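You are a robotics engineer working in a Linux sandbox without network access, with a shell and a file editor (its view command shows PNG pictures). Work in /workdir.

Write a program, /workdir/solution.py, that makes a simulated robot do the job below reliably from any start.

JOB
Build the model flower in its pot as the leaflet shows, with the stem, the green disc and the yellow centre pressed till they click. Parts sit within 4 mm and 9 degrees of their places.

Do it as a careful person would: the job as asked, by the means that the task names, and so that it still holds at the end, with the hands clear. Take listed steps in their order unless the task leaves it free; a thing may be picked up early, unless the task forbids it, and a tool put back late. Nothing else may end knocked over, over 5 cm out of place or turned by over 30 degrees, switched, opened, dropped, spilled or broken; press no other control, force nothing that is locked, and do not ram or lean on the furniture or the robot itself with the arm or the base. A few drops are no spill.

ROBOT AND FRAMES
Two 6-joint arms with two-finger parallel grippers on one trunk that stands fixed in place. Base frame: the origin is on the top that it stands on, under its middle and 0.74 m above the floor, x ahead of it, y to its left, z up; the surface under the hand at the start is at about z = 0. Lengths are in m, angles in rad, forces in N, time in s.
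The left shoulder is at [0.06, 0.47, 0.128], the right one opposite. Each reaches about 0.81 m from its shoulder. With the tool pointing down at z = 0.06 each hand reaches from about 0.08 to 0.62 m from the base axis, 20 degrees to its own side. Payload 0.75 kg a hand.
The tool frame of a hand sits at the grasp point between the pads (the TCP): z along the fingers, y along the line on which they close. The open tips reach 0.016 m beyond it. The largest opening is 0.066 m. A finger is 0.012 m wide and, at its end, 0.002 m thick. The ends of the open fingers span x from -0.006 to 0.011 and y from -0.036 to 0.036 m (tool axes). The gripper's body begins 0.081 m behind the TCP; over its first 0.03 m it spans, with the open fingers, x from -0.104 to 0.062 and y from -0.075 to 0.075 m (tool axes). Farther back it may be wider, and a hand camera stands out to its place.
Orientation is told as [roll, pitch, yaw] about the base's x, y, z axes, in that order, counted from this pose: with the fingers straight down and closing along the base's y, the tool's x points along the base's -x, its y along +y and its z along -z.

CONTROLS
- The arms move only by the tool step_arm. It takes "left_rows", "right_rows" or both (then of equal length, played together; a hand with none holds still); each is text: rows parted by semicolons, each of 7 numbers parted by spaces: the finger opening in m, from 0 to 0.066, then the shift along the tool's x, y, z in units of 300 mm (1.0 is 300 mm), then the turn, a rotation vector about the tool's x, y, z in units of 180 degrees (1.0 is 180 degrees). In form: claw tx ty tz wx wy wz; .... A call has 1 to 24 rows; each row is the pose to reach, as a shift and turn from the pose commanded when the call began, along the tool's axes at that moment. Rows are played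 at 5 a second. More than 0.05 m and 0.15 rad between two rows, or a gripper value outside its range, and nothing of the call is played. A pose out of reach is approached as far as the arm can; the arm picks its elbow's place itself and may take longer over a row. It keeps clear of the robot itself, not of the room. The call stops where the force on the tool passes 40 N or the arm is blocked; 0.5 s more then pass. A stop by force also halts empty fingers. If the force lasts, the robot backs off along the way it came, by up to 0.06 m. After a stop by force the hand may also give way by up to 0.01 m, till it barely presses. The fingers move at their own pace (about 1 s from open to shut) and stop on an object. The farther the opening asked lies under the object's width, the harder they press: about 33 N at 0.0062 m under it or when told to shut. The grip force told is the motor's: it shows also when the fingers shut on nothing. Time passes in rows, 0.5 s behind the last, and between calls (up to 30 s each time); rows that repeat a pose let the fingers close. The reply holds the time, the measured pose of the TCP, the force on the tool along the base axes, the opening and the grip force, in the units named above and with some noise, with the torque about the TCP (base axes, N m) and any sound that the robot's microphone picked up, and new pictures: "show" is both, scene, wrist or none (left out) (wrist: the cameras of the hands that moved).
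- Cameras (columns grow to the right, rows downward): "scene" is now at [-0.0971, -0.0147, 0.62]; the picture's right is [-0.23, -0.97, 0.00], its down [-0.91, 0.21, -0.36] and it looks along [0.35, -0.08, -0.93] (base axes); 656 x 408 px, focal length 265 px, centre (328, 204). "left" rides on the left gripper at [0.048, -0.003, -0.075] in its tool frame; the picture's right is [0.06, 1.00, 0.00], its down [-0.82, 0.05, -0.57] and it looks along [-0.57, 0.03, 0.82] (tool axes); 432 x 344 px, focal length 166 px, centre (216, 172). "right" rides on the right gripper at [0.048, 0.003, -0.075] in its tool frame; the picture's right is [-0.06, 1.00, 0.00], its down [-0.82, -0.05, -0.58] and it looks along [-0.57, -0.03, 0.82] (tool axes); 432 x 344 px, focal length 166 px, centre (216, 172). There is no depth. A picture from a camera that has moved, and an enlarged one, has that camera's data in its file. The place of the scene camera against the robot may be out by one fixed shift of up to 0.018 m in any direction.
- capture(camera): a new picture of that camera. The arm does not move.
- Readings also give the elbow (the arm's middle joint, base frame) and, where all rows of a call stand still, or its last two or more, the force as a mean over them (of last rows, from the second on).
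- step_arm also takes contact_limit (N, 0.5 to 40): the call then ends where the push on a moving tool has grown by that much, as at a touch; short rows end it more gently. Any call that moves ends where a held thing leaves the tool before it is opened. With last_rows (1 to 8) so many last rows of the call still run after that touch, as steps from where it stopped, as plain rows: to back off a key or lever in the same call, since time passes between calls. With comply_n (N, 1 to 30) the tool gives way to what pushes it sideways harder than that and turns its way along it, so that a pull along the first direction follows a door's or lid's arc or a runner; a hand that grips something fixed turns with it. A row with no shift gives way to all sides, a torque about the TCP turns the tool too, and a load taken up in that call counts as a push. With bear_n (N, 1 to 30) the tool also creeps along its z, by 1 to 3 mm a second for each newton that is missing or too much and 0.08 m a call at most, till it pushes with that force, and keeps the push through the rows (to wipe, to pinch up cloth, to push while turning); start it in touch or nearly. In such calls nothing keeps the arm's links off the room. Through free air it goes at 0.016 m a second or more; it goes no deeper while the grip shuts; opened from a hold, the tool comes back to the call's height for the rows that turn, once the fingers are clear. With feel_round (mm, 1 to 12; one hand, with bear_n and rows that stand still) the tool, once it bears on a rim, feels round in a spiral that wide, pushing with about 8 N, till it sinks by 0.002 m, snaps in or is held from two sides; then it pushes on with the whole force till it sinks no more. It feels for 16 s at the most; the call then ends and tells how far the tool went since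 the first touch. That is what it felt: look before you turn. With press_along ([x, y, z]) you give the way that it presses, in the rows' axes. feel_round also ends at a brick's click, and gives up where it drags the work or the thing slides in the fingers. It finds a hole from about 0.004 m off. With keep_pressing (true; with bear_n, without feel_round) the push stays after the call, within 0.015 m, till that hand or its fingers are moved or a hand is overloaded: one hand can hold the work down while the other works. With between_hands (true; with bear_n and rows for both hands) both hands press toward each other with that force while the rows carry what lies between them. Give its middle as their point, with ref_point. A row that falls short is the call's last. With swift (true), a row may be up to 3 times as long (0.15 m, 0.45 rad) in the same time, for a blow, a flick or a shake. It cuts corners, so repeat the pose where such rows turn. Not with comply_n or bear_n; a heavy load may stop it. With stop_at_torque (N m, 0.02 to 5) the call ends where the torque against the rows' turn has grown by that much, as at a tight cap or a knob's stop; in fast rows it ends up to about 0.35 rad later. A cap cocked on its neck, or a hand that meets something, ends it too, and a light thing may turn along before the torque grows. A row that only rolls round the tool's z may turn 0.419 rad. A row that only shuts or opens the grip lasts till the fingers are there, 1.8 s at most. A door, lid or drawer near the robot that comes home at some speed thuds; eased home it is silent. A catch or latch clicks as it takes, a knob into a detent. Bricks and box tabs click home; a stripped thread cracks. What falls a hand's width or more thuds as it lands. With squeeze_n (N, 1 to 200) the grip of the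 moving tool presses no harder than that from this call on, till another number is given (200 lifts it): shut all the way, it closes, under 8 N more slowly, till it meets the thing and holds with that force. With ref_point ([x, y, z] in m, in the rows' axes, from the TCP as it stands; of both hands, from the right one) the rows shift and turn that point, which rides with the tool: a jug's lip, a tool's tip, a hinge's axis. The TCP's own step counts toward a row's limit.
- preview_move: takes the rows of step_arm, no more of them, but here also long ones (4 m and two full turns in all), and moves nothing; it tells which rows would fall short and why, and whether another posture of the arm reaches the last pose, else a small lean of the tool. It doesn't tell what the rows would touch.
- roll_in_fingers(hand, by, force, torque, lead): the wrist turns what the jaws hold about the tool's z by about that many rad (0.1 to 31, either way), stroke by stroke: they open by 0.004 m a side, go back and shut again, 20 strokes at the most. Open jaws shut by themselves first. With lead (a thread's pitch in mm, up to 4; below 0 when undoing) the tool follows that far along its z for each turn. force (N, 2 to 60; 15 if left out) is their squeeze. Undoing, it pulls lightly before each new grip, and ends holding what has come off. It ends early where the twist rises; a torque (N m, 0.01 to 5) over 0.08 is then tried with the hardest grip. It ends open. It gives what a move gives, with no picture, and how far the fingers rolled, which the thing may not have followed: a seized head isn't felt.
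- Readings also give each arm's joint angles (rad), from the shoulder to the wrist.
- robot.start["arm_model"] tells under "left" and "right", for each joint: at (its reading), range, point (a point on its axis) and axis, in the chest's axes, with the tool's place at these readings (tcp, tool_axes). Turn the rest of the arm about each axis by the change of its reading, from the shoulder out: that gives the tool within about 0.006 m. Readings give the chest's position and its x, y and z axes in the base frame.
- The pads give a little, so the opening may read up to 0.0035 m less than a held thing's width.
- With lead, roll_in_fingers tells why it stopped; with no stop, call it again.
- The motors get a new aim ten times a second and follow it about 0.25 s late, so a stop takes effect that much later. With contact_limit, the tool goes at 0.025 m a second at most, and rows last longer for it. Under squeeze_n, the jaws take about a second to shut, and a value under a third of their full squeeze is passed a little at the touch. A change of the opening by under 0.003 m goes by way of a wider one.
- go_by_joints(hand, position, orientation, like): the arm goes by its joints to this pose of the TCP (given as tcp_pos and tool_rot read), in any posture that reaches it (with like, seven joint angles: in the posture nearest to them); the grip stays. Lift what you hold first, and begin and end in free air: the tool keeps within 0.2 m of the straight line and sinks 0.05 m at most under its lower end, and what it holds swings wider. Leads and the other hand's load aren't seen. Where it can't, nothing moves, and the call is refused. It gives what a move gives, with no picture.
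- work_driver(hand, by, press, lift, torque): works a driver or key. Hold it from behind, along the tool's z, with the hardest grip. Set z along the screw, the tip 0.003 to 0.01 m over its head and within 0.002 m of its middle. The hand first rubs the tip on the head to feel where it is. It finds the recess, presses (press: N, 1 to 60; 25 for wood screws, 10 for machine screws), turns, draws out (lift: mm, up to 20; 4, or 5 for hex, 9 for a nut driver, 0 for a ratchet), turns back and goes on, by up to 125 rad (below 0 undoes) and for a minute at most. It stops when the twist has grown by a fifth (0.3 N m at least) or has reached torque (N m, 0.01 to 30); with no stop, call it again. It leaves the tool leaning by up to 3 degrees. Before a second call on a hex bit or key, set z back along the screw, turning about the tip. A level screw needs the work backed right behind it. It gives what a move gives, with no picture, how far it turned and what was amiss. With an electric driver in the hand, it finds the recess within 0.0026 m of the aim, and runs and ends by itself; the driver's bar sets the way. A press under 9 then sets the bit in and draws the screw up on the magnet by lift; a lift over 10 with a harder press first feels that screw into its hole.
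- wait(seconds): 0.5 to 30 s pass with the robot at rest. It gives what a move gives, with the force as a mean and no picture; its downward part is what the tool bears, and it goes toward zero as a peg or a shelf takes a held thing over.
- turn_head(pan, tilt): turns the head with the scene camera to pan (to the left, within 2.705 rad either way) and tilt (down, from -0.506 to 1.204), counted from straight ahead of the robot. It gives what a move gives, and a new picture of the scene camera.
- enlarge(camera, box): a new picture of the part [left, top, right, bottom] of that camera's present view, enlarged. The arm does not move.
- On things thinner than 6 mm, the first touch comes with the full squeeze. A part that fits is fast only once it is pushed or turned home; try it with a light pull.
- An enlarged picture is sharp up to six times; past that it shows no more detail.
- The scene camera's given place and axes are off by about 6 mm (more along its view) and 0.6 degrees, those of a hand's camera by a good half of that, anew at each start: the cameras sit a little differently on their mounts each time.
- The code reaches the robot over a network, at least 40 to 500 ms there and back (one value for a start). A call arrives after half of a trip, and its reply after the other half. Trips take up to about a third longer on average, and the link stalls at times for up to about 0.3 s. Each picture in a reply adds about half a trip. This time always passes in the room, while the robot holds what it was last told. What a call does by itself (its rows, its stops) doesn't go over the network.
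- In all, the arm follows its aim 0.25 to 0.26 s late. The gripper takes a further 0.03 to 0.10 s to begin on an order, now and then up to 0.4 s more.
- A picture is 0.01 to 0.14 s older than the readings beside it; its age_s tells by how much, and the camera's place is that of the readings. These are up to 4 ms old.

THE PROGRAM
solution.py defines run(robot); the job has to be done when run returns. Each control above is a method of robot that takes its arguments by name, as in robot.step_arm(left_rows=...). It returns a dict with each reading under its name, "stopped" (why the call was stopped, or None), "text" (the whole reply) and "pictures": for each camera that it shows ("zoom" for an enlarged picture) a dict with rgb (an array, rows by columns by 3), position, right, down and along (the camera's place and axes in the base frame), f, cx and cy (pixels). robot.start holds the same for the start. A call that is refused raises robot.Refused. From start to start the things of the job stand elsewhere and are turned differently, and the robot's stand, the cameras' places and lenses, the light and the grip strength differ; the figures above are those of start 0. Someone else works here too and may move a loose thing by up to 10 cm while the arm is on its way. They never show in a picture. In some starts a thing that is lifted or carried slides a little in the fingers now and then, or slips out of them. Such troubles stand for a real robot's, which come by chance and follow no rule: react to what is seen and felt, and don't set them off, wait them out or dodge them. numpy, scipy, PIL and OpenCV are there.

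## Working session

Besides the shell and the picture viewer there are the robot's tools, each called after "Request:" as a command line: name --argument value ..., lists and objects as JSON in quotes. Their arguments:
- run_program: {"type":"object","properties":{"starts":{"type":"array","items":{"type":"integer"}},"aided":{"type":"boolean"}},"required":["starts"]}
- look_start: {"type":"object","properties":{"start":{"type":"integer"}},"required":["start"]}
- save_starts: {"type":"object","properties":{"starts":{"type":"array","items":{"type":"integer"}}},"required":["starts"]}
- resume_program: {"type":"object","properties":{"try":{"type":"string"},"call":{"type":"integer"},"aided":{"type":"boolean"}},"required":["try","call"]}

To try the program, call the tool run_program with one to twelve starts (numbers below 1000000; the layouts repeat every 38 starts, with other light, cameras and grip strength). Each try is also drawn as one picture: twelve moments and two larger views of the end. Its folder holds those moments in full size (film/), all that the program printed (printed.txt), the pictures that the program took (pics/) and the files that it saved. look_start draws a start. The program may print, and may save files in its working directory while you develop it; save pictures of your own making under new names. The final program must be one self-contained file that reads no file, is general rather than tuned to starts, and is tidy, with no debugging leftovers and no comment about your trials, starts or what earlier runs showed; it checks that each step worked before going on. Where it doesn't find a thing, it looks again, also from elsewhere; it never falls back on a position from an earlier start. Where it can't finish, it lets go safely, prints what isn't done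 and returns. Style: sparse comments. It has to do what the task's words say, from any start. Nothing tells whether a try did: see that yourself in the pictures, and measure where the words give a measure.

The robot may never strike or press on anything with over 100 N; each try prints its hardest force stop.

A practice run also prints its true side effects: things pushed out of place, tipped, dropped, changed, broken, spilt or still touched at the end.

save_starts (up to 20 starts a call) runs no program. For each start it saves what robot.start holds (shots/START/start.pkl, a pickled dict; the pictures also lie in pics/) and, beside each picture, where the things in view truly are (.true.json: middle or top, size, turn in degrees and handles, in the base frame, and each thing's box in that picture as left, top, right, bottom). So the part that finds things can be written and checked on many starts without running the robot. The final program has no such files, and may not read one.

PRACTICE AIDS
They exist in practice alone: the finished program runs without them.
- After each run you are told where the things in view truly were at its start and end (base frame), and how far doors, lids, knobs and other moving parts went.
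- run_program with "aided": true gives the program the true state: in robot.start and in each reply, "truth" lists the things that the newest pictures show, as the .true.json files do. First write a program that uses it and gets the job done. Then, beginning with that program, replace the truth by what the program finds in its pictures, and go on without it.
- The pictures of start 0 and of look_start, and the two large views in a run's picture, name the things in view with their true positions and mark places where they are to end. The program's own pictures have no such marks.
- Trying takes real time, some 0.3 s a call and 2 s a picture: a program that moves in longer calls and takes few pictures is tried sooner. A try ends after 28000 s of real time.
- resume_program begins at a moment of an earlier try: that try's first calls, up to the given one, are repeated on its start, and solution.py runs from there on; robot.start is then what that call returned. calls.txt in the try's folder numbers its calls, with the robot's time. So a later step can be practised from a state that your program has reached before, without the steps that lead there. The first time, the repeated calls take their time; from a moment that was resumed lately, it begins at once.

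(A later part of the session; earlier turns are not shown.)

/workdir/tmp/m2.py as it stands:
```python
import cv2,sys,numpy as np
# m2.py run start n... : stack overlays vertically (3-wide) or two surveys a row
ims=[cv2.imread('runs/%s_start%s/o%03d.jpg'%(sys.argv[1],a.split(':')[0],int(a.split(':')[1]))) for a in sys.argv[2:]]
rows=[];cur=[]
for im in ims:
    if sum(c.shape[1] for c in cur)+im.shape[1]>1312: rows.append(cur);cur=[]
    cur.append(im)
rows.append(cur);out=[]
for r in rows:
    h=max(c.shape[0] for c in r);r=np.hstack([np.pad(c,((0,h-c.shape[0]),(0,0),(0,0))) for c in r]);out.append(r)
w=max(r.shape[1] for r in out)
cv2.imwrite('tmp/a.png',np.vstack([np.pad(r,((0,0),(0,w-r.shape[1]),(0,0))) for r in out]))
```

View /workdir/tmp/a.png

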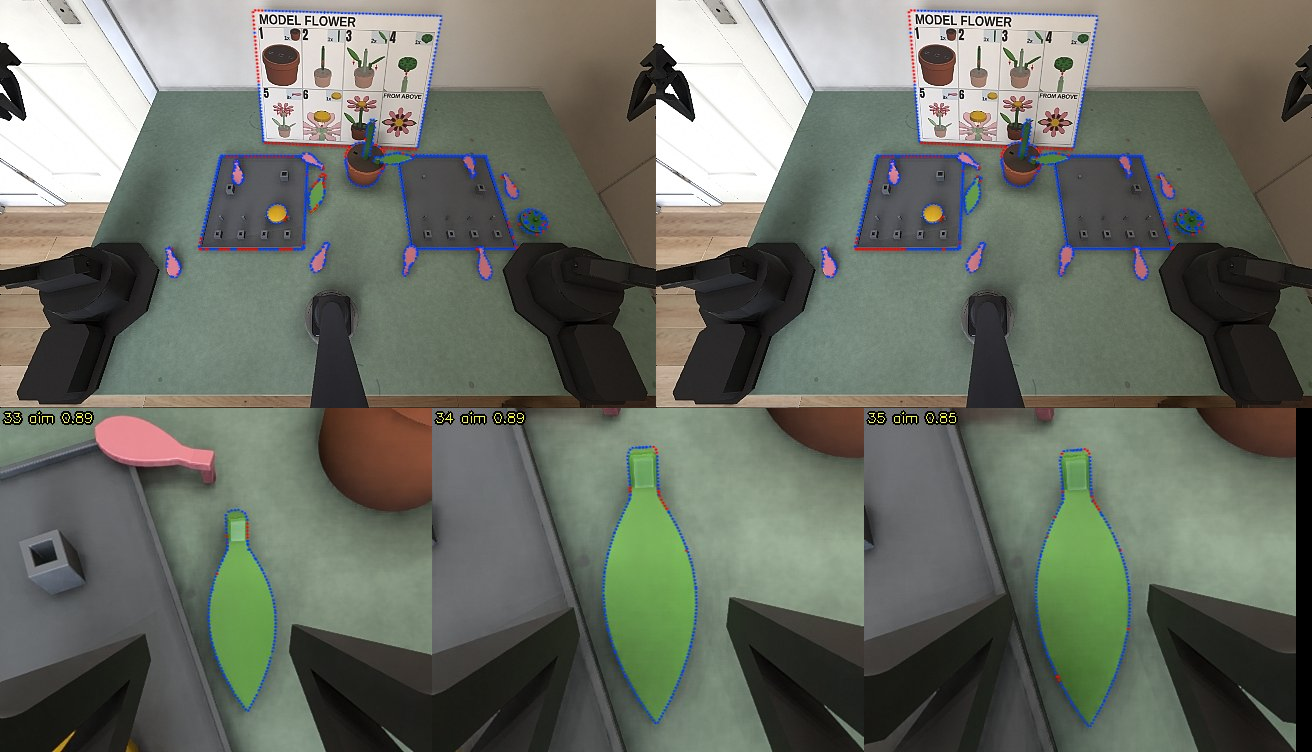

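```bash
cd /workdir; cat src/g_survey.py
```

```text
# ---------------------------------------------------------------- finding things

LEVEL = slack([10, 10, 0.01], [0.01, 0.01, 4])


def lay(view, nodes, T, gains):
    """Slide the first node level from T to where the nodes cover the most gain; gives the gain and the pose."""
    nodes[0].put(T)
    masks = [view.holes(nodes) if tint == 'holes' else view.coloured([n for n in nodes if n.shape.tint == tint])
             for tint in gains]
    x, y, w, h = cv2.boundingRect(sum(masks))
    if not w:
        return 0.0, T
    total = sum(cv2.filter2D(gain, -1, mask[y:y + h, x:x + w].astype(np.float32), borderType=cv2.BORDER_CONSTANT)
                for gain, mask in zip(gains.values(), masks))
    _, best, _, at = cv2.minMaxLoc(total)
    middle = nodes[0].middle
    moved = view.on_plane(view.project(middle) + at - (x + w // 2, y + h // 2), middle[2])
    return best, pose(p=moved - middle) @ T


def lowest(T, shape):
    return apply(T, shape.points)[:, 2].min()


def resting(shape, R, point):
    """The shape turned by R, lying on the point."""
    return pose(p=point - np.r_[apply(R, shape.middle)[:2], lowest(R, shape)]) @ R


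def guesses(view, shape, point, blockers):
    """Rough poses, best first, of a part that shows as the patch of its colour nearest to the point."""
    node = Node(pose(p=point - shape.middle), shape=shape)
    view = view.shrunk(max(round(1.3 * MM * view.scale(node)), 1))
    known = 1 - view.mask(blockers)
    tint = view.tint(shape.tint) * known
    solid = cv2.morphologyEx((tint > 0.5).astype(np.uint8), cv2.MORPH_OPEN, np.ones((2, 2), np.uint8))
    labels = cv2.connectedComponents(grown(solid, 4))[1]
    v, u = np.nonzero(solid)
    if len(u) < 20:
        return []
    away = np.linalg.norm(np.c_[u, v] - view.project(point), axis=1) / view.scale(node)
    patch = labels == np.argmax(np.bincount(labels[v, u], np.exp(-(away / 0.025) ** 2)))
    gains = {shape.tint: ((tint * patch - 0.45) * known).astype(np.float32)}
    if shape.holes:
        gains['holes'] = view.hollows(15 * MM * view.scale(node)) * patch
    found = []
    for R in RESTS[shape]:
        tries = [lay(view, [node], resting(shape, turn(EZ, yaw * DEG) @ R, point), gains) for yaw in range(0, 360, 10)]
        best = max(range(36), key=lambda k: tries[k][0])
        found += [tries[best], max((tries[best - k] for k in range(12, 25)), key=lambda t: t[0])]
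    return sorted(found, key=lambda t: -t[0])


def coverage(view, node, blockers):
    """The share of a shape that is in view, and the share of that which has its colour."""
    P = apply(node.world, node.shape.dots)
    uv = view.project(P)
    shown = view.inside(uv) & ~hidden(view.eye.world[:3, 3], P, [b for b in blockers if b is not node], 2 * MM)
    if not shown.any():
        return 0.0, 0.0
    return shown.mean(), view.sample(grown(view.tint(node.shape.tint), 1), uv[None, shown]).mean()


def far_edge(top):
    """How far ahead the green table ends at the wall."""
    green = np.log(top.rgb + 6) @ [-1, 2, -1]
    level = np.percentile(green, 80)
    table = green > level - max((level - np.median(green[0])) / 2, 0.07)
    return GRID[0, np.argmin(np.cumsum(table.mean(1) - 0.25)), 0]


class Bench:
    """What stands where on the table."""

    def __init__(self, robot, arms):
        self.robot, self.arms = robot, arms
        self.mast = Node(shape=MAST)
        self.leaflet, self.pot = Node(upright((FAR, 0, 0), -np.pi / 2), shape=LEAFLET), Node(shape=POT)
        self.boards = [Node(shape=shape) for shape in BOARDS]
        self.furnished, self.wall = False, FAR
        # Proud parts are those built ones that are not known to be right down in their seats.
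        self.loose, self.built, self.proud = [], [], []
        picture = robot.turn_head(pan=0.0, tilt=1.04)['pictures']['scene']
        self.scene = View(picture, Node(camera_pose(picture)))
        for lens in [self.scene] + [arm.lens for arm in arms]:
            lens.white_things.append(self.leaflet)

    @property
    def things(self):
        return [self.mast, self.leaflet, self.pot] + self.boards + self.built + self.loose

    @property
    def blockers(self):
        return [node for node in self.things if node not in self.boards] + [n for a in self.arms for n in a.base]

    @property
    def limbs(self):
        return [node for arm in self.arms for node in arm.body + arm.load]

    def look(self, point, radius):
        return zoom(self.robot, 'scene', self.scene, point, radius)

    def overview(self):
        return View(self.robot.capture(camera='scene')['pictures']['scene'], self.scene.eye, self.scene)

    def calibrate(self):
        """Place the scene camera by the plates under the arms, then by the boards as well."""
        pivot = Node(shift(0.1))
        self.scene.eye.attach(pivot)
        sights = [Sight(self.look(plate.middle * [1, 0.92, 0], 0.1), plate, [turret], 8 * MM)
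                  for plate, turret in (arm.base for arm in self.arms)]
        given = {pivot: pivot.T}
        fit(sights, {pivot: slack(20, 0.4)}, (50, 35, 20, 10, 5, 3))
        sights += self.find_furniture(self.overview())
        fit(sights, {pivot: slack(20, 0.4), **dict.fromkeys(self.boards, LEVEL)}, prior=given)
        self.scene.eye.attach(None)

    def find_furniture(self, view):
        top = view.overhead()
        self.wall = far_edge(top)
        front = [self.mast] + self.limbs + [node for arm in self.arms for node in arm.base]
        for node, x, y in zip([self.leaflet] + self.boards, (self.wall - 0.12, 0.3, 0.3), (0, 0.22, -0.22)):
            gain = (top.tint(node.shape.tint) - 0.4) * (1 - top.mask(front)) * (GRID[0] < self.wall - 0.015)
            gain[np.abs(GRID[1] - y) > node.shape.high[0] + 0.2] = -0.4
            before, sight, fits = node.T, Sight(view, node, front), []
            found = max((lay(top, [node], upright((x, y, 0), yaw * DEG), {node.shape.tint: gain})
                         for yaw in range(-120, -59, 3)), key=lambda t: t[0])[1]
            for T in (found, before) if self.furnished else (found,):
                node.put(T)
                fit([sight], {node: LEVEL}, (6, 4, 3))
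                fits.append((sight.score(), node.T))
            node.T = max(fits, key=lambda f: f[0])[1]
            front = front + [node]
        self.furnished = True
        sights = [Sight(self.look(board.middle, 0.15), board, self.blockers + self.limbs) for board in self.boards]
        fit(sights, dict.fromkeys(self.boards, LEVEL))
        return sights

    def match_pot(self, view):
        sights = [Sight(view, node, self.blockers + self.limbs) for node in [self.pot] + self.built]
        fit(sights, {self.pot: LEVEL})
        holes = np.concatenate([[tally(sights, 2)] * 20] + [m for sight in sights for m in sight.matches(2)[1:]])
        return (tally(sights, 2) + holes.mean()) / 2, self.pot.T

    def find_pot(self, top):
        """Look for the pot where it was, then where the overhead view suggests; gives whether it was made out."""
        pot, group, before = self.pot, [self.pot] + self.built, self.pot.T
        stayed = self.match_pot(self.look(pot.middle + EZ * 0.05, 0.13))
        if stayed[0] > 0.65:
            return True
        gain = top.tint('clay') - 0.25 * (1 - np.maximum(top.tint('green'), top.tint('pink')))
        gain *= (1 - top.mask([self.leaflet])) * (GRID[0] > 0) * (GRID[0] < self.wall) * (np.abs(GRID[1]) < 0.5)
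        for _ in range(2):
            pot.T = lay(top, [pot], pot.T, {'clay': gain})[1]
        close = self.look(pot.middle + EZ * 0.05, 0.13)
        small = close.shrunk(2)
        gains = {node.shape.tint: small.tint(node.shape.tint) - 0.4 for node in group}
        gains['holes'] = 2 * small.hollows(15 * MM * small.scale(pot))
        pot.T = max([lay(small, group, T, gains) for T in [pot.T @ turn(EZ, a * DEG) for a in range(0, 360, 6)]],
                    key=lambda t: t[0])[1]
        moved = self.match_pot(close)
        match, T = moved if moved[0] > stayed[0] + 0.08 else stayed
        pot.T = T if match > 0.44 else before
        return match > 0.44

    def landing(self, view, uv):
        """Where the ray through a pixel first meets something, and what that is."""
        P = np.array([view.on_plane(uv, z) for z in np.arange(0.21, -MM, -2 * MM)])
        hits = [(np.argmax(inside), node) for node in self.boards + [self.pot] + self.built
                for inside in [node.shape.distance(apply(inv(node.world), P)) < MM] if inside.any()]
        index, node = min(hits, key=lambda hit: hit[0], default=(-1, None))
        return P[index], node

    def settle(self, part, eye):
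        """Move a part along the line of sight until it lies on what is under it."""
        P = apply(part.world, part.shape.dots)
        ray = eye.world[:3, 3] - part.middle
        under = [n for n in self.boards + [self.pot] + self.built
                 if norm(n.middle - part.middle) < n.shape.radius + part.shape.radius]

        def cost(d):
            air = min([P[:, 2].min() + d[2]] + [n.shape.distance(apply(inv(n.world), P + d)).min() for n in under])
            return abs(air) + 0.15 * abs(d[2])

        if not self.in_stand(part):
            part.put(pose(p=min((ray / ray[2] * z for z in np.arange(-25, 25, 0.5) * MM), key=cost)) @ part.world)

    def in_stand(self, part):
        return part.shape is STEM and gap(part.world, self.boards[0].world @ STEM_STAND)[0] < 0.006

    def missing(self, shape):
        held = [part for arm in self.arms for part in arm.load]
        return COUNTS[shape] - sum(part.shape is shape for part in self.loose + self.built + held)

    def seats(self, shape):
        """The places that are still free for parts of this shape."""
        return [Node(T, base) for base in [self.pot] + self.built if base.shape is BASES[shape] for T in SEATS[shape]
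                if not any(part.shape is shape and gap(part.T, T)[0] < 0.008 for part in self.built)]

    def discover(self, view, look, front):
        """Add the parts that show in the view and are not known yet."""
        for tint in ('green', 'pink', 'yellow'):
            spent = np.zeros((view.h, view.w), np.uint8)
            for _ in range(14):
                shapes = [shape for shape in COUNTS if shape.tint == tint and self.missing(shape) > 0]
                known = [n for n in self.blockers if n.shape.tint == tint] + front + [self.leaflet]
                left = (view.tint(tint) > 0.5) & (grown(view.mask(known) | view.coloured([self.pot]), 2) + spent == 0)
                count, labels, stats, middles = cv2.connectedComponentsWithStats(left.astype(np.uint8))
                if count < 2 or not shapes:
                    break
                best = 1 + np.argmax(stats[1:, cv2.CC_STAT_AREA])
                point, support = self.landing(view, middles[best])
                if stats[best, cv2.CC_STAT_AREA] * (norm(point - view.eye.world[:3, 3]) / view.f) ** 2 < 80 * MM ** 2:
                    break
                blockers = [node for node in self.blockers if node is not support] + front
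                if not (NEAR < point[0] < self.wall and abs(point[1]) < WIDE
                        and self.recognise(look(point, 0.085), shapes, point, blockers)):
                    spent |= labels == best

    def recognise(self, view, shapes, point, blockers):
        options = sorted(((gain, T, shape) for shape in shapes for gain, T in guesses(view, shape, point, blockers)),
                         key=lambda o: -o[0])
        fits = []
        for gain, T, shape in options[:6]:
            if gain > max(0.7 * options[0][0], 15):
                part = Node(T, shape=shape)
                sight = Sight(view, part, blockers)
                fit([sight], {part: freedom(part)}, (10, 6, 3))
                usual = abs(tilt_of(T) - tilt_of(RESTS[shape][0])) < 0.1
                fits.append((sight.score() + gain / options[0][0] + 0.1 * usual, part))
        if not fits:
            return False
        part = max(fits, key=lambda f: f[0])[1]
        if coverage(view, part, blockers)[1] < 0.6:
            return False
        self.settle(part, view.eye)
        self.loose.append(part)
        return True

    def lies(self, part, view):
        shown, tinted = coverage(view, part, (self.things if self.in_stand(part) else self.blockers) + self.limbs)
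        return shown < 0.25 or tinted > 0.8

    def stands(self, part, view):
        """Whether a leaf or petal is still in; a blade may gleam white, so its root decides."""
        shown, tinted = coverage(view, part, self.blockers + self.limbs)
        root = apply(part.world, box(-2, 5, -3, 3, 3, 4) * MM)
        others = [node for node in self.blockers + self.limbs if node is not part]
        if part.shape in CLICKING or shown < 0.25 or tinted > 0.5 or hidden(view.eye.world[:3, 3], root, others).any():
            return True
        close = self.look(root[0], 0.05)
        return (close.sample(close.tint('green'), close.project(root)[None]).mean() > 0.4) == (part.shape is LEAF)

    def reclaim(self, shape, view):
        """Take back parts that were given up for lost but stand in a seat."""
        for part in [Node(seat.T, seat.parent, shape) for seat in self.seats(shape)]:
            shown, tinted = coverage(view, part, self.blockers + self.limbs)
            if self.missing(shape) > 0 and shown > 0.4 and tinted > 0.8:
                sight = Sight(self.look(part.middle, 0.07), part, self.blockers + self.limbs)
                fit([sight], {part: slack(1, 4)})
                if sight.score() > 0.55:
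                    self.built.append(part)
                    self.proud.append(part)

    def survey(self, more_views):
        view = self.overview()
        self.find_furniture(view)
        if not any(map(self.find_pot, itertools.chain([view.overhead()], more_views))):
            raise Trouble('cannot find the pot')
        self.loose = [part for part in self.loose if self.lies(part, view)]
        self.built = [part for part in self.built if self.stands(part, view)]
        self.proud = [part for part in self.proud if part in self.built]
        for shape in (LEAF, PETAL):
            self.reclaim(shape, view)
        stem = Node(self.boards[0].world @ STEM_STAND, shape=STEM)
        if self.missing(STEM) and coverage(view, stem, self.things + self.limbs)[1] > 0.8:
            self.loose.append(stem)
        self.discover(view, self.look, self.limbs)

    def pin_down(self, part, shots):
        """Fix a part's pose from the scene camera and the hand's pictures (view, fingers); gives the match."""
        point = part.middle * [1, 1, 0] + EZ * lowest(part.world, part.shape)
        blockers = [node for node in self.blockers if node is not part]
        above = [node for node in blockers if node is not self.pot or point[2] < 0.05]
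        scene = self.look(part.middle, part.shape.radius + 0.035)
        starts = [part.world] + [T for _, T in guesses(shots[0][0], part.shape, point, shots[0][1])[:3]
                                 + guesses(scene, part.shape, point, above + self.limbs)[:4]]
        if self.in_stand(part):
            starts, blockers = starts[:1], blockers + self.boards
        elif part.shape is STEM:
            starts = [T @ turn(EZ, a * DEG) for T in starts[:4] for a in (0, 30, 60)]
        mounts = {view.eye.parent: view.eye.parent.T for view, _ in shots}
        sights = [Sight(scene, part, blockers + self.limbs)] + [Sight(v, part, blockers + f) for v, f in shots]
        middle, best = part.middle, (0, part.world)
        for k, T in enumerate(starts):
            if any(gap(T, other)[1] < 0.2 for other in starts[:k]):
                continue
            part.put(pose(p=middle - apply(T, part.shape.middle)) @ T)
            part.T[:3, 3] += best_shifts(scene, [part], above + self.limbs, 0.02)[0]
            for view, fingers in shots:
                view.eye.parent.put(mounts[view.eye.parent])
                view.eye.parent.T[:3, 3] -= best_shifts(view, [part], fingers, 0.035)[0]
            fit(sights, {part: freedom(part), **dict.fromkeys(mounts, slack(6, 2.5))}, (16, 10, 6, 4, 3))
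            best = max(best, (tally(sights), part.world), key=lambda b: b[0])
        part.put(best[1])
        self.settle(part, scene.eye)
        return best[0]


def freedom(part):
    if part.shape is STEM and tilt_of(part.world) < 0.3:
        return slack([5, 5, 1], [1, 1, 5])
    return slack(6, 12)
```

```bash
cd /workdir; cat src/c_parts.py; cat exp/trace.py; python3 tools/lg.py 038 2093 900 1400 | cut -c1-260
```

```text
# ---------------------------------------------------------------- the kit and the robot (sizes in mm)

SOIL, STEM_LENGTH, DISC_RISE = 65.3, 106.6, 28.7
LEAF_PLACE, PETAL_PLACE = 27.5, 21.05

POT = Shape([lathe((48.3, 66), (49, 65.3), (49, 50.5)), lathe((46.4, 50.5), (39.9, 0))], 'clay',
            [slot(0, 10.5, 10.5, SOIL)] + [slot(LEAF_PLACE, 10.5, 6.55, SOIL, a) for a in (0, np.pi)],
            step=5, bare=[ring(45, SOIL)])
STEM = Shape([lathe((7.2, 0), (7.8, 0.8), (7.9, STEM_LENGTH - 0.7), (7.3, STEM_LENGTH), n=32),
              box(-5, 5, -5, 5, -14.8, 1, 0.6), box(-4, 4, -4, 4, STEM_LENGTH - 1, 119.2, 0.6)], 'green')
LEAF = Shape([box(-4.9, 4.9, -3, 3, -15.3, 0.5, 0.6), box(-6.75, 6.75, -5, 5, 0, 15.3, 1)]
             + blade((70.1, 67.7), 38, 3.5, zip((86, 81.7, 76.5, 70.5, 63.6, 56.8, 50, 43, 36, 28.4, 19, 9.5, 0), (
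                 4.9, 5.3, 8.2, 11.45, 14.2, 16.05, 16.9, 16.8, 16, 14.1, 10.7, 6.1, 0.3))), 'green')
DISC = Shape([lathe((28.3, 0), (29, -0.7), (29, -11.2), (28.3, -11.9)), lathe((4.5, 0), (4.5, 8.7), (3.7, 9.5), n=20),
              lathe((11.5, -11.8), (8.85, -DISC_RISE), n=24)], 'green',
             [slot(PETAL_PLACE, 7.9, 5.5, 0, k * np.pi / 4) for k in range(8)] + [slot(0, 8.8, 8.8, -DISC_RISE)[::-1]])
PETAL = Shape([box(-3.5, 3.5, -2.3, 2.3, -10, 0.5, 0.3), box(-4, 8.7, -4.72, 4.72, 0, 3.8, 0.4)]
              + blade((63.5, 14.5), 11.1, 3.07, zip([57.5] + list(np.linspace(54.4, 0, 13)[1:]), (
                  4.45, 4.69, 6.82, 8.76, 10.43, 11.82, 12.75, 13.23, 13.2, 12.26, 10.54, 7.4, 0.31))), 'pink')
CENTRE = Shape([lathe((10.95, 0), (10.95, 6.5), n=24),
                lathe((23, 6), (23, 15.6), (21.5, 16.9), (16, 20), (9, 21.3), (1, 22), n=36)],
               'yellow', [ring(5, 0, 16)[::-1]])
NAMES = {STEM: 'stem', LEAF: 'leaf', DISC: 'disc', PETAL: 'petal', CENTRE: 'centre'}
COUNTS = {STEM: 1, LEAF: 2, DISC: 1, PETAL: 8, CENTRE: 1}
# What each part goes into, and its places there.
BASES = {STEM: POT, LEAF: POT, DISC: STEM, PETAL: DISC, CENTRE: DISC}
SEATS = {shape: [turn(EZ, 2 * np.pi * k / ways) @ shift(out * MM, 0, up * MM) for k in range(ways)]
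         for shape, ways, out, up in ((STEM, 4, 0, SOIL - 0.7), (LEAF, 2, LEAF_PLACE, SOIL - 0.7),
                                      (DISC, 4, 0, STEM_LENGTH + DISC_RISE), (PETAL, 8, PETAL_PLACE, 0),
                                      (CENTRE, 12, 0, 0))}
# How far above its place a part begins to enter.
ENTRY = {STEM: 14.8 * MM, LEAF: 15.3 * MM, DISC: 12.6 * MM, PETAL: 10 * MM, CENTRE: 9.5 * MM}
CLICKING = (STEM, DISC, CENTRE)
# The ways a part can lie, as (roll, pitch); the usual one comes first.
RESTS = {shape: [turn(EX, roll * DEG) @ turn(EY, pitch * DEG) for roll, pitch in ways] for shape, ways in {
    STEM: ((0, 90), (0, 0)),
    LEAF: ((0, 50), (180, 34), (75, 42), (-75, 42)),
    DISC: ((0, 0), (0, 42), (0, 90), (0, 160)),
    PETAL: ((0, 18), (180, 8), (85, 12), (-85, 12), (45, 16), (-45, 16)),
    CENTRE: ((0, 0), (0, 26), (0, 90), (0, 180))}.items()}


def board(*stands):
    """A parts board with its rim, petal stands and other stands (x, y, length, width, height)."""
    stands += tuple(s for x in (-79.5, -26.5, 26.5, 79.5) for s in ((x, -101, 15, 17, 18), (x, -59, 5, 2, 22)))
    stands += tuple(s for k in (-1, 1) for s in ((113 * k, 0, 4, 260, 9), (0, 128 * k, 230, 4, 9)))
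    return Shape([box(x - a / 2, x + a / 2, y - b / 2, y + b / 2, 0, h)
                  for x, y, a, b, h in ((0, 0, 230, 260, 6),) + stands], 'grey', step=4)


BOARDS = (board((-68, 18, 16, 19, 24), (60, 60, 20, 20, 24)), board((71, 18, 16, 19, 24), (-58, 60, 7, 7, 12)))
STEM_STAND = shift(60 * MM, 60 * MM, 23.3 * MM)
LEAFLET = Shape([np.vstack([box(-210, 210, -97, 97, 0, 6), box(-210, 210, 52, 60, 260, 265)])], 'paper', step=18)

WEDGE = [(x, y, 16) for x in (-2, 8) for y in (0, 1.05)] + [(x, y, -25) for x in (-16.6, 15.6) for y in (4, 21.25)]
KNUCKLE = [box(-22, 21, 4, 26, -42, -24), box(-31, 31, 5, 29, -66, -42), box(-22, 22, 5, 29, -82, -66)]
TIPS, KNUCKLES, FINGERS = ({s: Shape([np.multiply(p, (1, s, 1)) for p in pieces], 'black', step=6) for s in (1, -1)}
                           for pieces in ([WEDGE], [np.vstack(KNUCKLE[:2])], [WEDGE] + KNUCKLE))
PALM = Shape([box(-20, 29, -76, 76, -110, -81), box(-19, 19, -25, 25, -82, -72), box(29, 66, -11, 11, -102, -80),
              box(-42, 12, -22, 22, -145, -92), box(-122, -42, -25, 25, -150, -100), box(-38, 38, -38, 38, -225, -145)],
             step=14)
UPPER_LINK = Shape([box(-30, 30, -50, 50, -20, 320), box(0, 85, -50, 50, 265, 330)], step=25)
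FORE_LINK = Shape([box(-38, 38, -50, 50, -25, 270)], step=22)
PLATE = Shape([[(x, s * y, z) for x, y in ((98.5, 48.3), (42, 102), (-42, 102), (-89, 55.5))
                for s in (1, -1) for z in (0, 18)]], 'black', step=12)
TURRET = Shape([lathe((80, 18), (80, 80), (62, 150), n=12), box(-190, -60, -64, 64, 0, 75)], step=20)
MAST = Shape([lathe((58, 0), (45, 50), n=12),
              np.vstack([box(-35, 25, -26, 26, 0, 30), box(-220, -150, -26, 26, 390, 400)])], step=20)
# The arms refuse to come closer to the robot itself than this.
BASE_FENCE = Shape([PLATE.points / MM * (1.06, 1.06, 5), lathe((90, 90), (76, 160), n=12),
                    box(-195, 0, -70, 70, 0, 85)], step=9)
MAST_FENCE = Shape([lathe((70, 0), (58, 60), n=12), box(-250, -20, -70, 70, 540, 700),
                    np.vstack([box(-45, 38, -38, 38, 0, 35), box(-230, -137, -38, 38, 395, 405)])], step=14)

import pickle, time, re, traceback
np.set_printoptions(precision=3,suppress=True,linewidth=170)
LOG=[];KEEP=[];_n=[0];NOW=[0];LAST=[[]];TR=[None]
def log(*a): LOG.append('%5.0f '%NOW[0]+' '.join(map(str,a)))
def ps(T): return '%s %s'%((T[:3,3]*1e3).round(1),Rotation.from_matrix(T[:3,:3]).as_euler('xyz',degrees=True).round(1))
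def draw(view,sights,text=''):
    im=np.clip(view.rgb,0,255).astype('u1')
    for si in sights:
        if si.view is not view: continue
        for (P,n,e,c),m in zip(si.sets,si.matches()):
            uv=view.pixels(apply(view.seen(si.node),P))
            for a,b in zip(np.clip(uv,-9,3000),m):
                cv2.circle(im,tuple(np.round(a*16).astype(int).tolist()),9,(0,60,255) if b>0.5 else (255,0,0),-1,cv2.LINE_AA,4)
    cv2.putText(im,text,(3,14),0,0.45,(0,0,0),3);cv2.putText(im,text,(3,14),0,0.45,(255,255,0),1)
    return im
def dump(text,S=None):
    S=S or LAST[0];_n[0]+=1;A=[];sc=[]
    for s in S: s.measure(3)
    for v in {id(s.view):s.view for s in S}.values():
        own=[s for s in S if s.view is v];t='%.2f'%own[0].score()+('/%.2f'%tally(own[1:]) if own[1:] else '');sc.append(t)
        im=draw(v,S,'%d %s %s'%(_n[0],text,t));im=im[max(im.shape[0]-344,0)//2:,max(im.shape[1]-432,0)//2:][:344,:432];A.append(np.pad(im,((0,344-im.shape[0]),(0,432-im.shape[1]),(0,0))))
    if A: cv2.imwrite('o%03d.jpg'%_n[0],np.hstack(A)[...,::-1],[1,85])
    return '#%d %s %s'%(_n[0],text,' '.join(sc))
_fit=fit
def fit(sights,*a,**k): LAST[0]=sights;return _fit(sights,*a,**k)
def after(cls,name,f,pre=None):
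    g=getattr(cls,name)
    def w(*a,**k):
        r=None
        if pre: log(pre(*a))
        try: r=g(*a,**k);return r
        finally:
            if f:
                try: log(f(r,*a))
                except Exception: log(traceback.format_exc()[-300:])
    setattr(cls,name,w)
def er(a): return 'e%s%s'%((a.offset*1e3).round().astype(int),(rotvec(a.twist)/DEG).round().astype(int))
def hs(h): return '%s:%s/%.0f:%.0f%s'%(h.hand[0],h.zone,h.width*1e3,np.arctan2(-h.T[0,2],-h.T[2,2])/DEG if h.zone in('root','blade') else np.arccos(-h.T[2,2])/DEG,'+' if h.T[1,1]>0 else '-')
_heard=Job.heard
def heard(s,r):
    NOW[0]=r['t'];_heard(s,r)
    ex=[l for l in r['text'].split('\n') if not re.match(r'(t:|stops so far|left_|right_|chest|head |truth|left joints|right joints)',l)]
    if ex: log('   >>',' | '.join(ex)[:200])
Job.heard=heard
HOLD=[None]
def _pt(j,a,p,h,o): HOLD[0]=h;return 'take %s %s open %.0f'%(NAMES[p.shape],hs(h),o*1e3)
after(Job,'take',lambda r,j,a,*_:'  gripped %.1f'%(a.opening*1e3),_pt)
after(Job,'aim',lambda r,j,a,p,*_:'  %s %s %s'%(dump('aim'),ps(inv(p.world@HOLD[0].T)@a.tool.T),er(a)))
after(Job,'find_load',lambda r,j,a,*_:'  %s %s op %.1f'%(dump('load'),ps(inv(a.hold.T)@inv(a.held.T)),a.opening*1e3))
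after(Job,'watch',lambda r,j,a,s,*_:'  %s %s tip%s %s %s'%(dump('watch'),ps(inv(s.world)@a.held.world),(apply(inv(s.world)@a.held.world,EZ*a.held.shape.low[2])[:2]*1e3).round(1),er(a),er(j.other(a))))
after(Job,'sits',lambda r,j,a,p,s:'  %s %s %s'%(dump('sits'),ps(inv(s.world)@p.world),r))
after(Job,'find_socket',lambda r,j,a:dump('socket'))
J=[None];SEAT=[None]
def _pe(j,a,s): J[0]=j;SEAT[0]=s;return 'enter'
after(Job,'enter',None,_pe)
def _pk(r,a,T,f):
    if not a.held: return 'push %s %s'%(f,((a.tool.T-T)[:3,3]*1e3).round(1))
    return 'peck %s %s'%(f,(np.r_[foot_of(a.held,SEAT[0]),(inv(SEAT[0].world)@a.held.world)[2,3]]*1e3).round(1))
after(Arm,'push',_pk)
after(Arm,'learn',lambda r,a:'learn %s %s %s bias %s'%(a.hand[0],(a.zero/DEG).round(1),er(a),(a.bias*1e3).round().astype(int).ravel()))
after(Job,'press',None,lambda j,p:'PRESS '+NAMES[p.shape])
after(Job,'secure',None,lambda j,p:'SECURE '+NAMES[p.shape])
after(Job,'search',None,lambda j,s:'SEARCH '+NAMES[s])
after(Job,'lay_aside',None,lambda j,a:'ASIDE')
after(Bench,'pin_down',lambda r,b,p,s:'%s %s %s %.2f'%(dump('pin'),NAMES[p.shape],ps(p.world),r))
after(Planner,'plan',lambda r,p,*_:'plan '+(' '.join(s.kind+' '+hs(s.hold) for s in r) if r else 'NONE'))
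_ov=Bench.overview
def overview(b): b.last=_ov(b);return b.last
Bench.overview=overview
def _sv(r,b,*_):
    S=[Sight(b.last,n,b.blockers+b.limbs) for n in b.things if n.shape.tint];_n[0]+=1
    for s in S: s.measure(3)
    cv2.imwrite('o%03d.jpg'%_n[0],draw(b.last,S)[...,::-1],[1,88])
    KEEP.append((_n[0],[(k,ALLS.index(n.shape),n.world) for k,L in (('f',[b.pot,b.leaflet]+b.boards),('b',b.built),('l',b.loose)) for n in L]))
    return '#%d survey built %d loose %d missing %s pot %s'%(_n[0],len(b.built),len(b.loose),[b.missing(s) for s in COUNTS],ps(b.pot.T))
ALLS=[POT,LEAFLET,*BOARDS,*COUNTS]
after(Bench,'survey',_sv)
import io
SNAP=[];PIC=[0];ROBOT=[None]
SHAPES=ALLS+[PALM,UPPER_LINK,FORE_LINK,PLATE,TURRET,MAST,FINGERS[1],FINGERS[-1]]
_vi=View.__init__
def vinit(s,p,*e): _vi(s,p,*e);s.index=p.get('index')
View.__init__=vinit
View.__getstate__=lambda s:{**s.__dict__,'rgb':None,'maps':{}}
class PK(pickle.Pickler):
    def persistent_id(s,o):
        if o is ROBOT[0]: return 'robot'
        if isinstance(o,Shape): return SHAPES.index(o)
        if isinstance(o,type) and o.__name__ in ('Job','Arm','Bench','Node','View','Hold','Step'): return o.__name__
def snap(cls,name):
    g=getattr(cls,name)
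    def w(*a,**k):
        try: b=io.BytesIO();PK(b).dump((a[0],()) if name=='survey' else a);SNAP.append((name,_n[0]+1,PIC[0],b.getvalue()))
        except Exception: log(traceback.format_exc()[-300:])
        return g(*a,**k)
    setattr(cls,name,w)
for _c,_m in ((Job,'aim'),(Job,'find_load'),(Job,'watch'),(Job,'sits'),(Bench,'pin_down'),(Bench,'survey')): snap(_c,_m)
class Counted:
    def __init__(s,r): s.r=r;s.start=r.start;s.Refused=r.Refused
    def __getattr__(s,n):
        def f(**k):
            r=getattr(s.r,n)(**k)
            for p in (r.get('pictures') or {}).values(): p['index']=PIC[0];PIC[0]+=1
            return r
        return f
_print=print
def print(*a): log('!!',*a)
_run=run
def run(robot):
    t=time.time()
    ROBOT[0]=Counted(robot)
    try: _run(ROBOT[0])
    except Exception: log('CRASH',traceback.format_exc()[-900:])
    log('real %.0f cpu %.0f'%(time.time()-t,time.process_time()))
    r=robot.capture(camera='scene')
    if 'truth' in r: log('truth',[(o['name'][6:10],o['centre'],o['yaw'],o['tilt']) for o in r['truth'] if 'yaw' in o and o['centre'][2]>.03])
    open('log.txt','w').write('\n'.join(LOG)+'\n');pickle.dump(KEEP,open('keep.pkl','wb'));pickle.dump(SNAP,open('snap.pkl','wb'))
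    _print([l for l in LOG if '!!' in l or 'CRASH' in l][-1][:300])

910 #143 b11 l2 pot(313,-20;6) SECURE petal sits#144(0.9,-0.2,3.4;2,10,0)T PRESS petal aim#145(-17.5,-4.9,-29.7).89/0.78 pu5(0.6,-0.2,-2.3) 
940 #146 b11 l2 pot(313,-21;6) SECURE petal sits#147(0.5,-0.2,0.9;1,7,0)T 
951 #148 b11 l2 pot(313,-20;6) pin#149 petal(348,197,13;67,-4,78).87 <pick l:r11:10+ rest r:r9:20- ins r:r9:20-> aim#153(0.3,0.8,-2.1).78 g15.0 !! the left hand missed the petal. 
995 #154 b11 l2 pot(313,-20;6) pin#155 petal(346,199,11;88,-10,79).90 <NONE> !! no way found to take up the petal. 
1014 #156 b11 l2 pot(313,-20;6) pin#157 petal(346,199,12;88,-10,79).90 <NONE> !! no way found to take up the petal. 
1033 #158 b11 l2 pot(313,-20;6) pin#159 petal(346,199,12;88,-10,79).90 <NONE> !! no way found to take up the petal. 
1052 #160 b11 l2 pot(313,-20;6) pin#161 petal(346,199,12;88,-10,79).89 <NONE> !! no way found to take up the petal. 
1070 #162 b11 l2 pot(313,-20;6) pin#163 petal(346,199,12;88,-10,79).86 <NONE> !! no way found to take up the petal. 
1092 #164 b11 l2 pot(313,-20;6) pin#165 petal(346,199,12;88,-10,79).90 <NONE> !! no way found to take up the petal. 
1107 #166 b11 l2 pot(313,-20;6) pin#167 petal(346,199,12;88,-10,79).89 <NONE> !! no way found to take up the petal. 
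1126 #168 b11 l2 pot(313,-20;6) pin#169 petal(346,199,12;88,-10,79).85 <NONE> !! no way found to take up the petal. 
1149 #170 b11 l2 pot(313,-20;6) pin#171 petal(343,197,17;88,-10,79).88 <pick l:r11:10- rest r:r9:20- ins r:r9:20-> aim#174(0.4,-1.9,-6.9).95 g14.8 !! the left hand cannot get at the petal. 
1183 #175 b11 l2 pot(313,-20;6) pin#176 petal(346,199,12;88,-10,79).90 <NONE> !! no way found to take up the petal. 
1203 #177 b11 l2 pot(313,-20;6) pin#178 petal(346,199,12;88,-10,79).89 <NONE> !! no way found to take up the petal. 
1220 #179 b11 l2 pot(313,-20;6) pin#180 petal(346,199,12;88,-10,79).85 <NONE> !! no way found to take up the petal. 
1240 #181 b11 l2 pot(313,-20;6) pin#182 petal(346,199,12;89,-10,79).86 <pick l:r7:160+ pass r:b26:-56+ rest r:r9:20- ins r:r9:20-> aim#186(1.9,3.5,-4.7).47 g11.2 !! the left hand cannot get at the petal. 
1275 #187 b11 l2 pot(313,-20;6) pin#188 petal(352,196,12;88,-10,88).86 <NONE> !! no way found to take up the petal. 
1298 #189 b11 l2 pot(313,-20;6) pin#190 petal(353,196,11;88,-10,88).85 <NONE> !! no way found to take up the petal. !! Not done: petal, centre. real 1394 cpu 150
```

```bash
cd /workdir; rm -f tmp/a.png; python3 tmp/m2.py 038 2093:149 2093:151 2093:152 2093:153 2093:155 2093:174 2093:185 2093:186
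```

```text
(no output)
```

View /workdir/tmp/a.png

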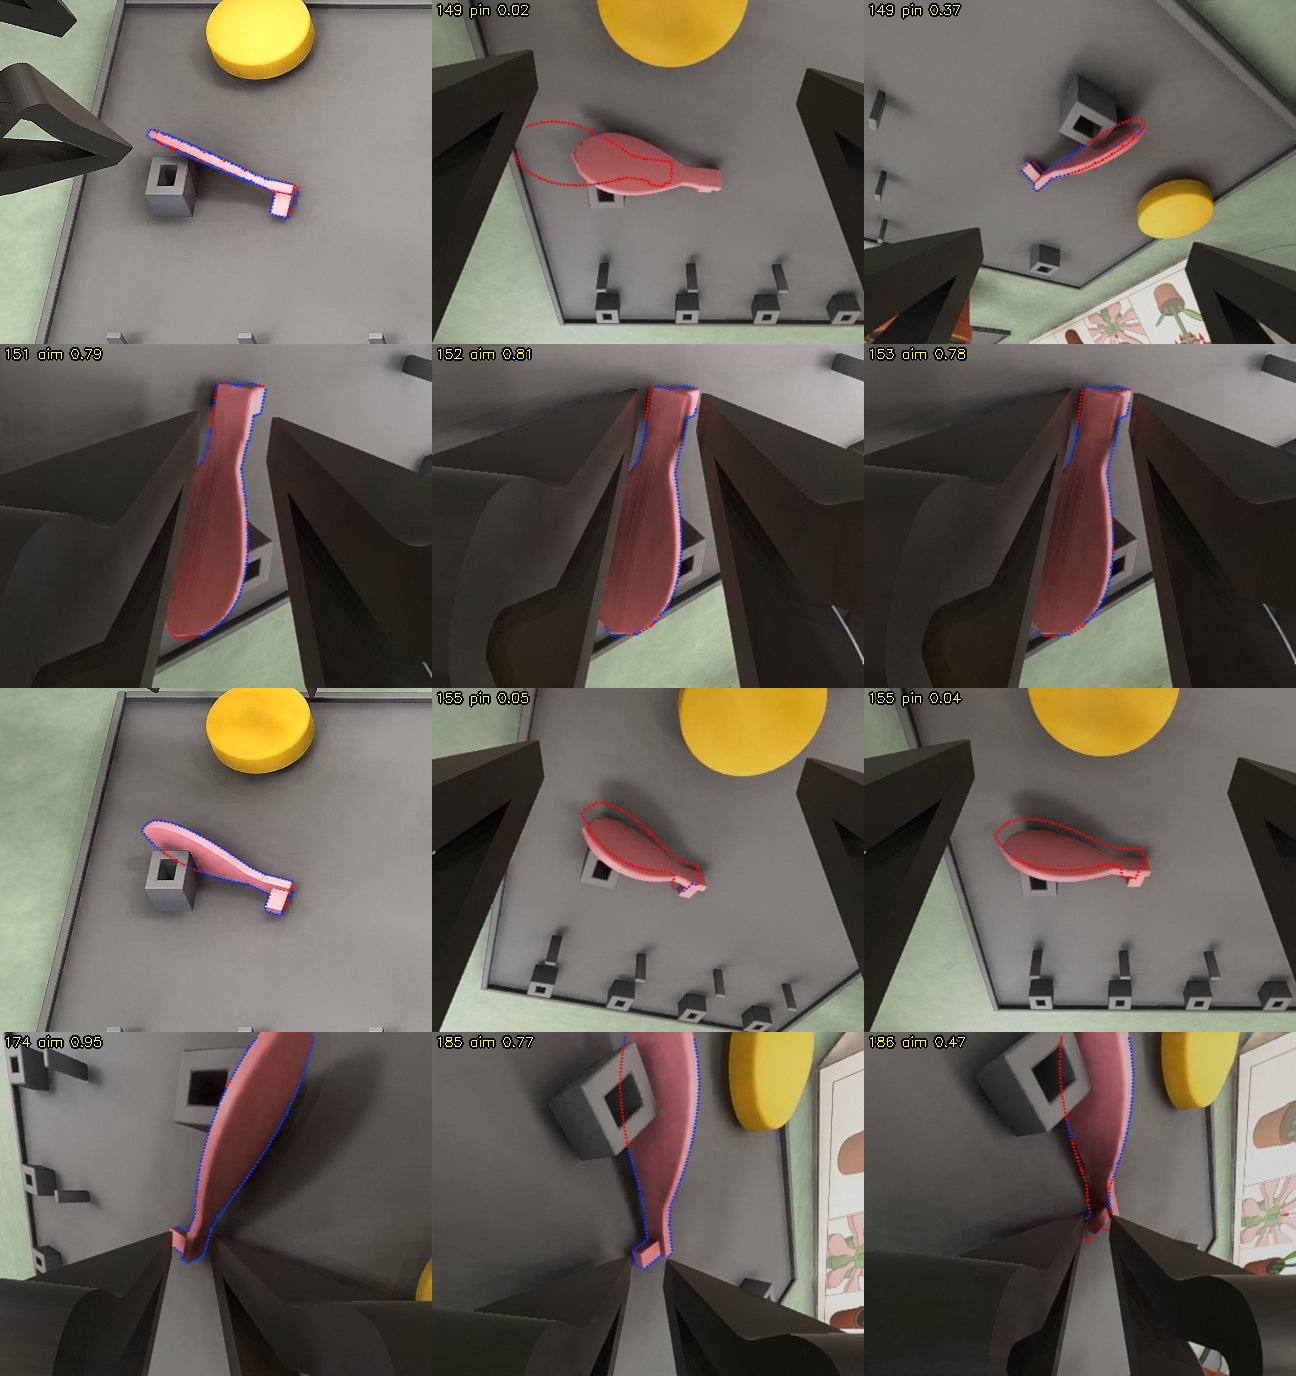

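```bash
cd /workdir; grep -n -A14 "#149 pin" runs/038_start2093/log.txt | cut -c1-200; for r in runs/*start3 runs/*start41 runs/*start1029 ; do echo $r; done; python3 tools/lg.py 027 3 | cut -c1-260 | tail -8
```

```text
278:  966 #149 pin 0.81 0.02 0.37 petal [347.8 197.1  12.7] [67.2 -3.7 78.3] 0.87
279-  966 plan pick l:root/11:10+ rest r:root/9:20- insert r:root/9:20-
280-  966 take petal l:root/11:10+ open 15
281-  979   #150 aim 0.86 [  0.5  -0.1 -60.5] [0.1 0.1 0.2] e[-1  0  0][0 0 0]
282-  981   #151 aim 0.79 [  0.7  -0.1 -20.7] [0.  0.  0.1] e[-1  0  0][0 0 0]
283-  983   #152 aim 0.81 [ 0.4  0.6 -2.6] [0.6 0.1 0.2] e[-1  0  0][0 0 0]
284-  987   #153 aim 0.78 [ 0.3  0.8 -2.1] [ 0.3  0.4 -0.1] e[-1  0  0][0 0 0]
285-  989   gripped 15.0
286-  989 !! Setback: the left hand missed the petal.
287-  995 #154 survey built 11 loose 2 missing [0, 0, 0, 0, 0] pot [313.1 -20.5  -0. ] [-0.1  0.   6.5]
288- 1006 #155 pin 0.84 0.05 0.04 petal [346.5 198.9  11.4] [ 88.2 -10.3  79.4] 0.90
289- 1006 plan NONE
290- 1006 !! Setback: no way found to take up the petal.
291- 1014 #156 survey built 11 loose 2 missing [0, 0, 0, 0, 0] pot [313.1 -20.5  -0. ] [-0.1  0.   6.5]
292- 1025 #157 pin 0.83 0.05 0.05 petal [346.1 198.8  11.9] [ 88.3 -10.3  79.4] 0.90
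runs/022_start3
runs/026_start3
runs/027_start3
runs/*start41
runs/*start1029
832 #124 b10 l3 pot(314,-21;7) pin#125 petal(87,101,10;1,19,70).86 <pick r:r9:-30+ ins r:r9:-30+> aim#129(1.1,0.7,1.3).83 g8.9 load#130(14,0,3;1,-52,-2).77 <pass l:b26:-11+ rest r:r9:-30+ ins r:r9:-30+> !! the petal turned in the fingers. 
910 #132 b10 l2 pot(314,-21;7) <ins r:r9:-29+> w#134(-1.8,-1.5,35.8)? w#135(-0.6,0.5,11.0)? pe5(-0.6,-0.1,4.0) w#136(-0.6,-0.2,3.9)? pe2(0.5,0.3,3.6) w#137(0,0.3,3.5)? sits#138(1.0,0,0.8;1,7,0)T 
958 #139 b11 l2 pot(314,-21;7) pin#140 petal(348,197,12;66,-5,79).87 <pick l:r11:36- ins l:r11:36-> aim#143(1.1,0.9,-6.1).64 g13.8 !! the left hand cannot get at the petal. 
987 #144 b11 l2 pot(314,-21;7) pin#145 petal(348,197,13;66,-4,78).87 <pick l:r11:36+ ins l:r11:36+> aim#149(-0.1,-1.6,-5.0).89 g3.7 stopped in row 4 (left hand): the held thing left the tool; the commanded pose is now t !! the left arm stopped in row 4 (left h
1028 #150 b11 l2 pot(314,-21;7) pin#151 petal(347,193,11;-178,-9,32).91 <pick l:b23:-161- pass r:r9:-50+ ins r:r9:-50+> aim#154(0.6,-0.6,-0.7).90 g37.9 !! the left hand missed the petal. 
1068 #155 b11 l2 pot(314,-21;7) pin#156 petal(350,191,11;-179,-9,32).89 <pick l:b26:-171+ pass r:r9:-40+ ins r:r9:-40+> aim#160(0.3,0.5,-1.6).87 g25.5 <pass r:r9:-50+ ins r:r9:-50+> aim#166(-0.2,0.1,-0.3).86 g8.4 <ins r:r9:-50+> w#168(-0.7,-0.3,32.0) w#169(-0.
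1183 #173 b12 l1 pot(314,-21;7) pin#174 centre(434,219,6;-0,-0,-0).96 <pick l:rim/46:25+ ins l:rim/46:25+> aim#178(0.4,-0.6,0.7).96 g45.0 <ins l:rim/46:25+> w#180(-1.8,-6.9,29.3) w#181(0.7,0.2,12.7)? heard: snap pe5(-1.3,0.1,0.5) pe2(-0.9,0.1,0.4) 
1245 #182 b13 l0 pot(314,-21;7) !! The flower is built. real 1143 cpu 124
```

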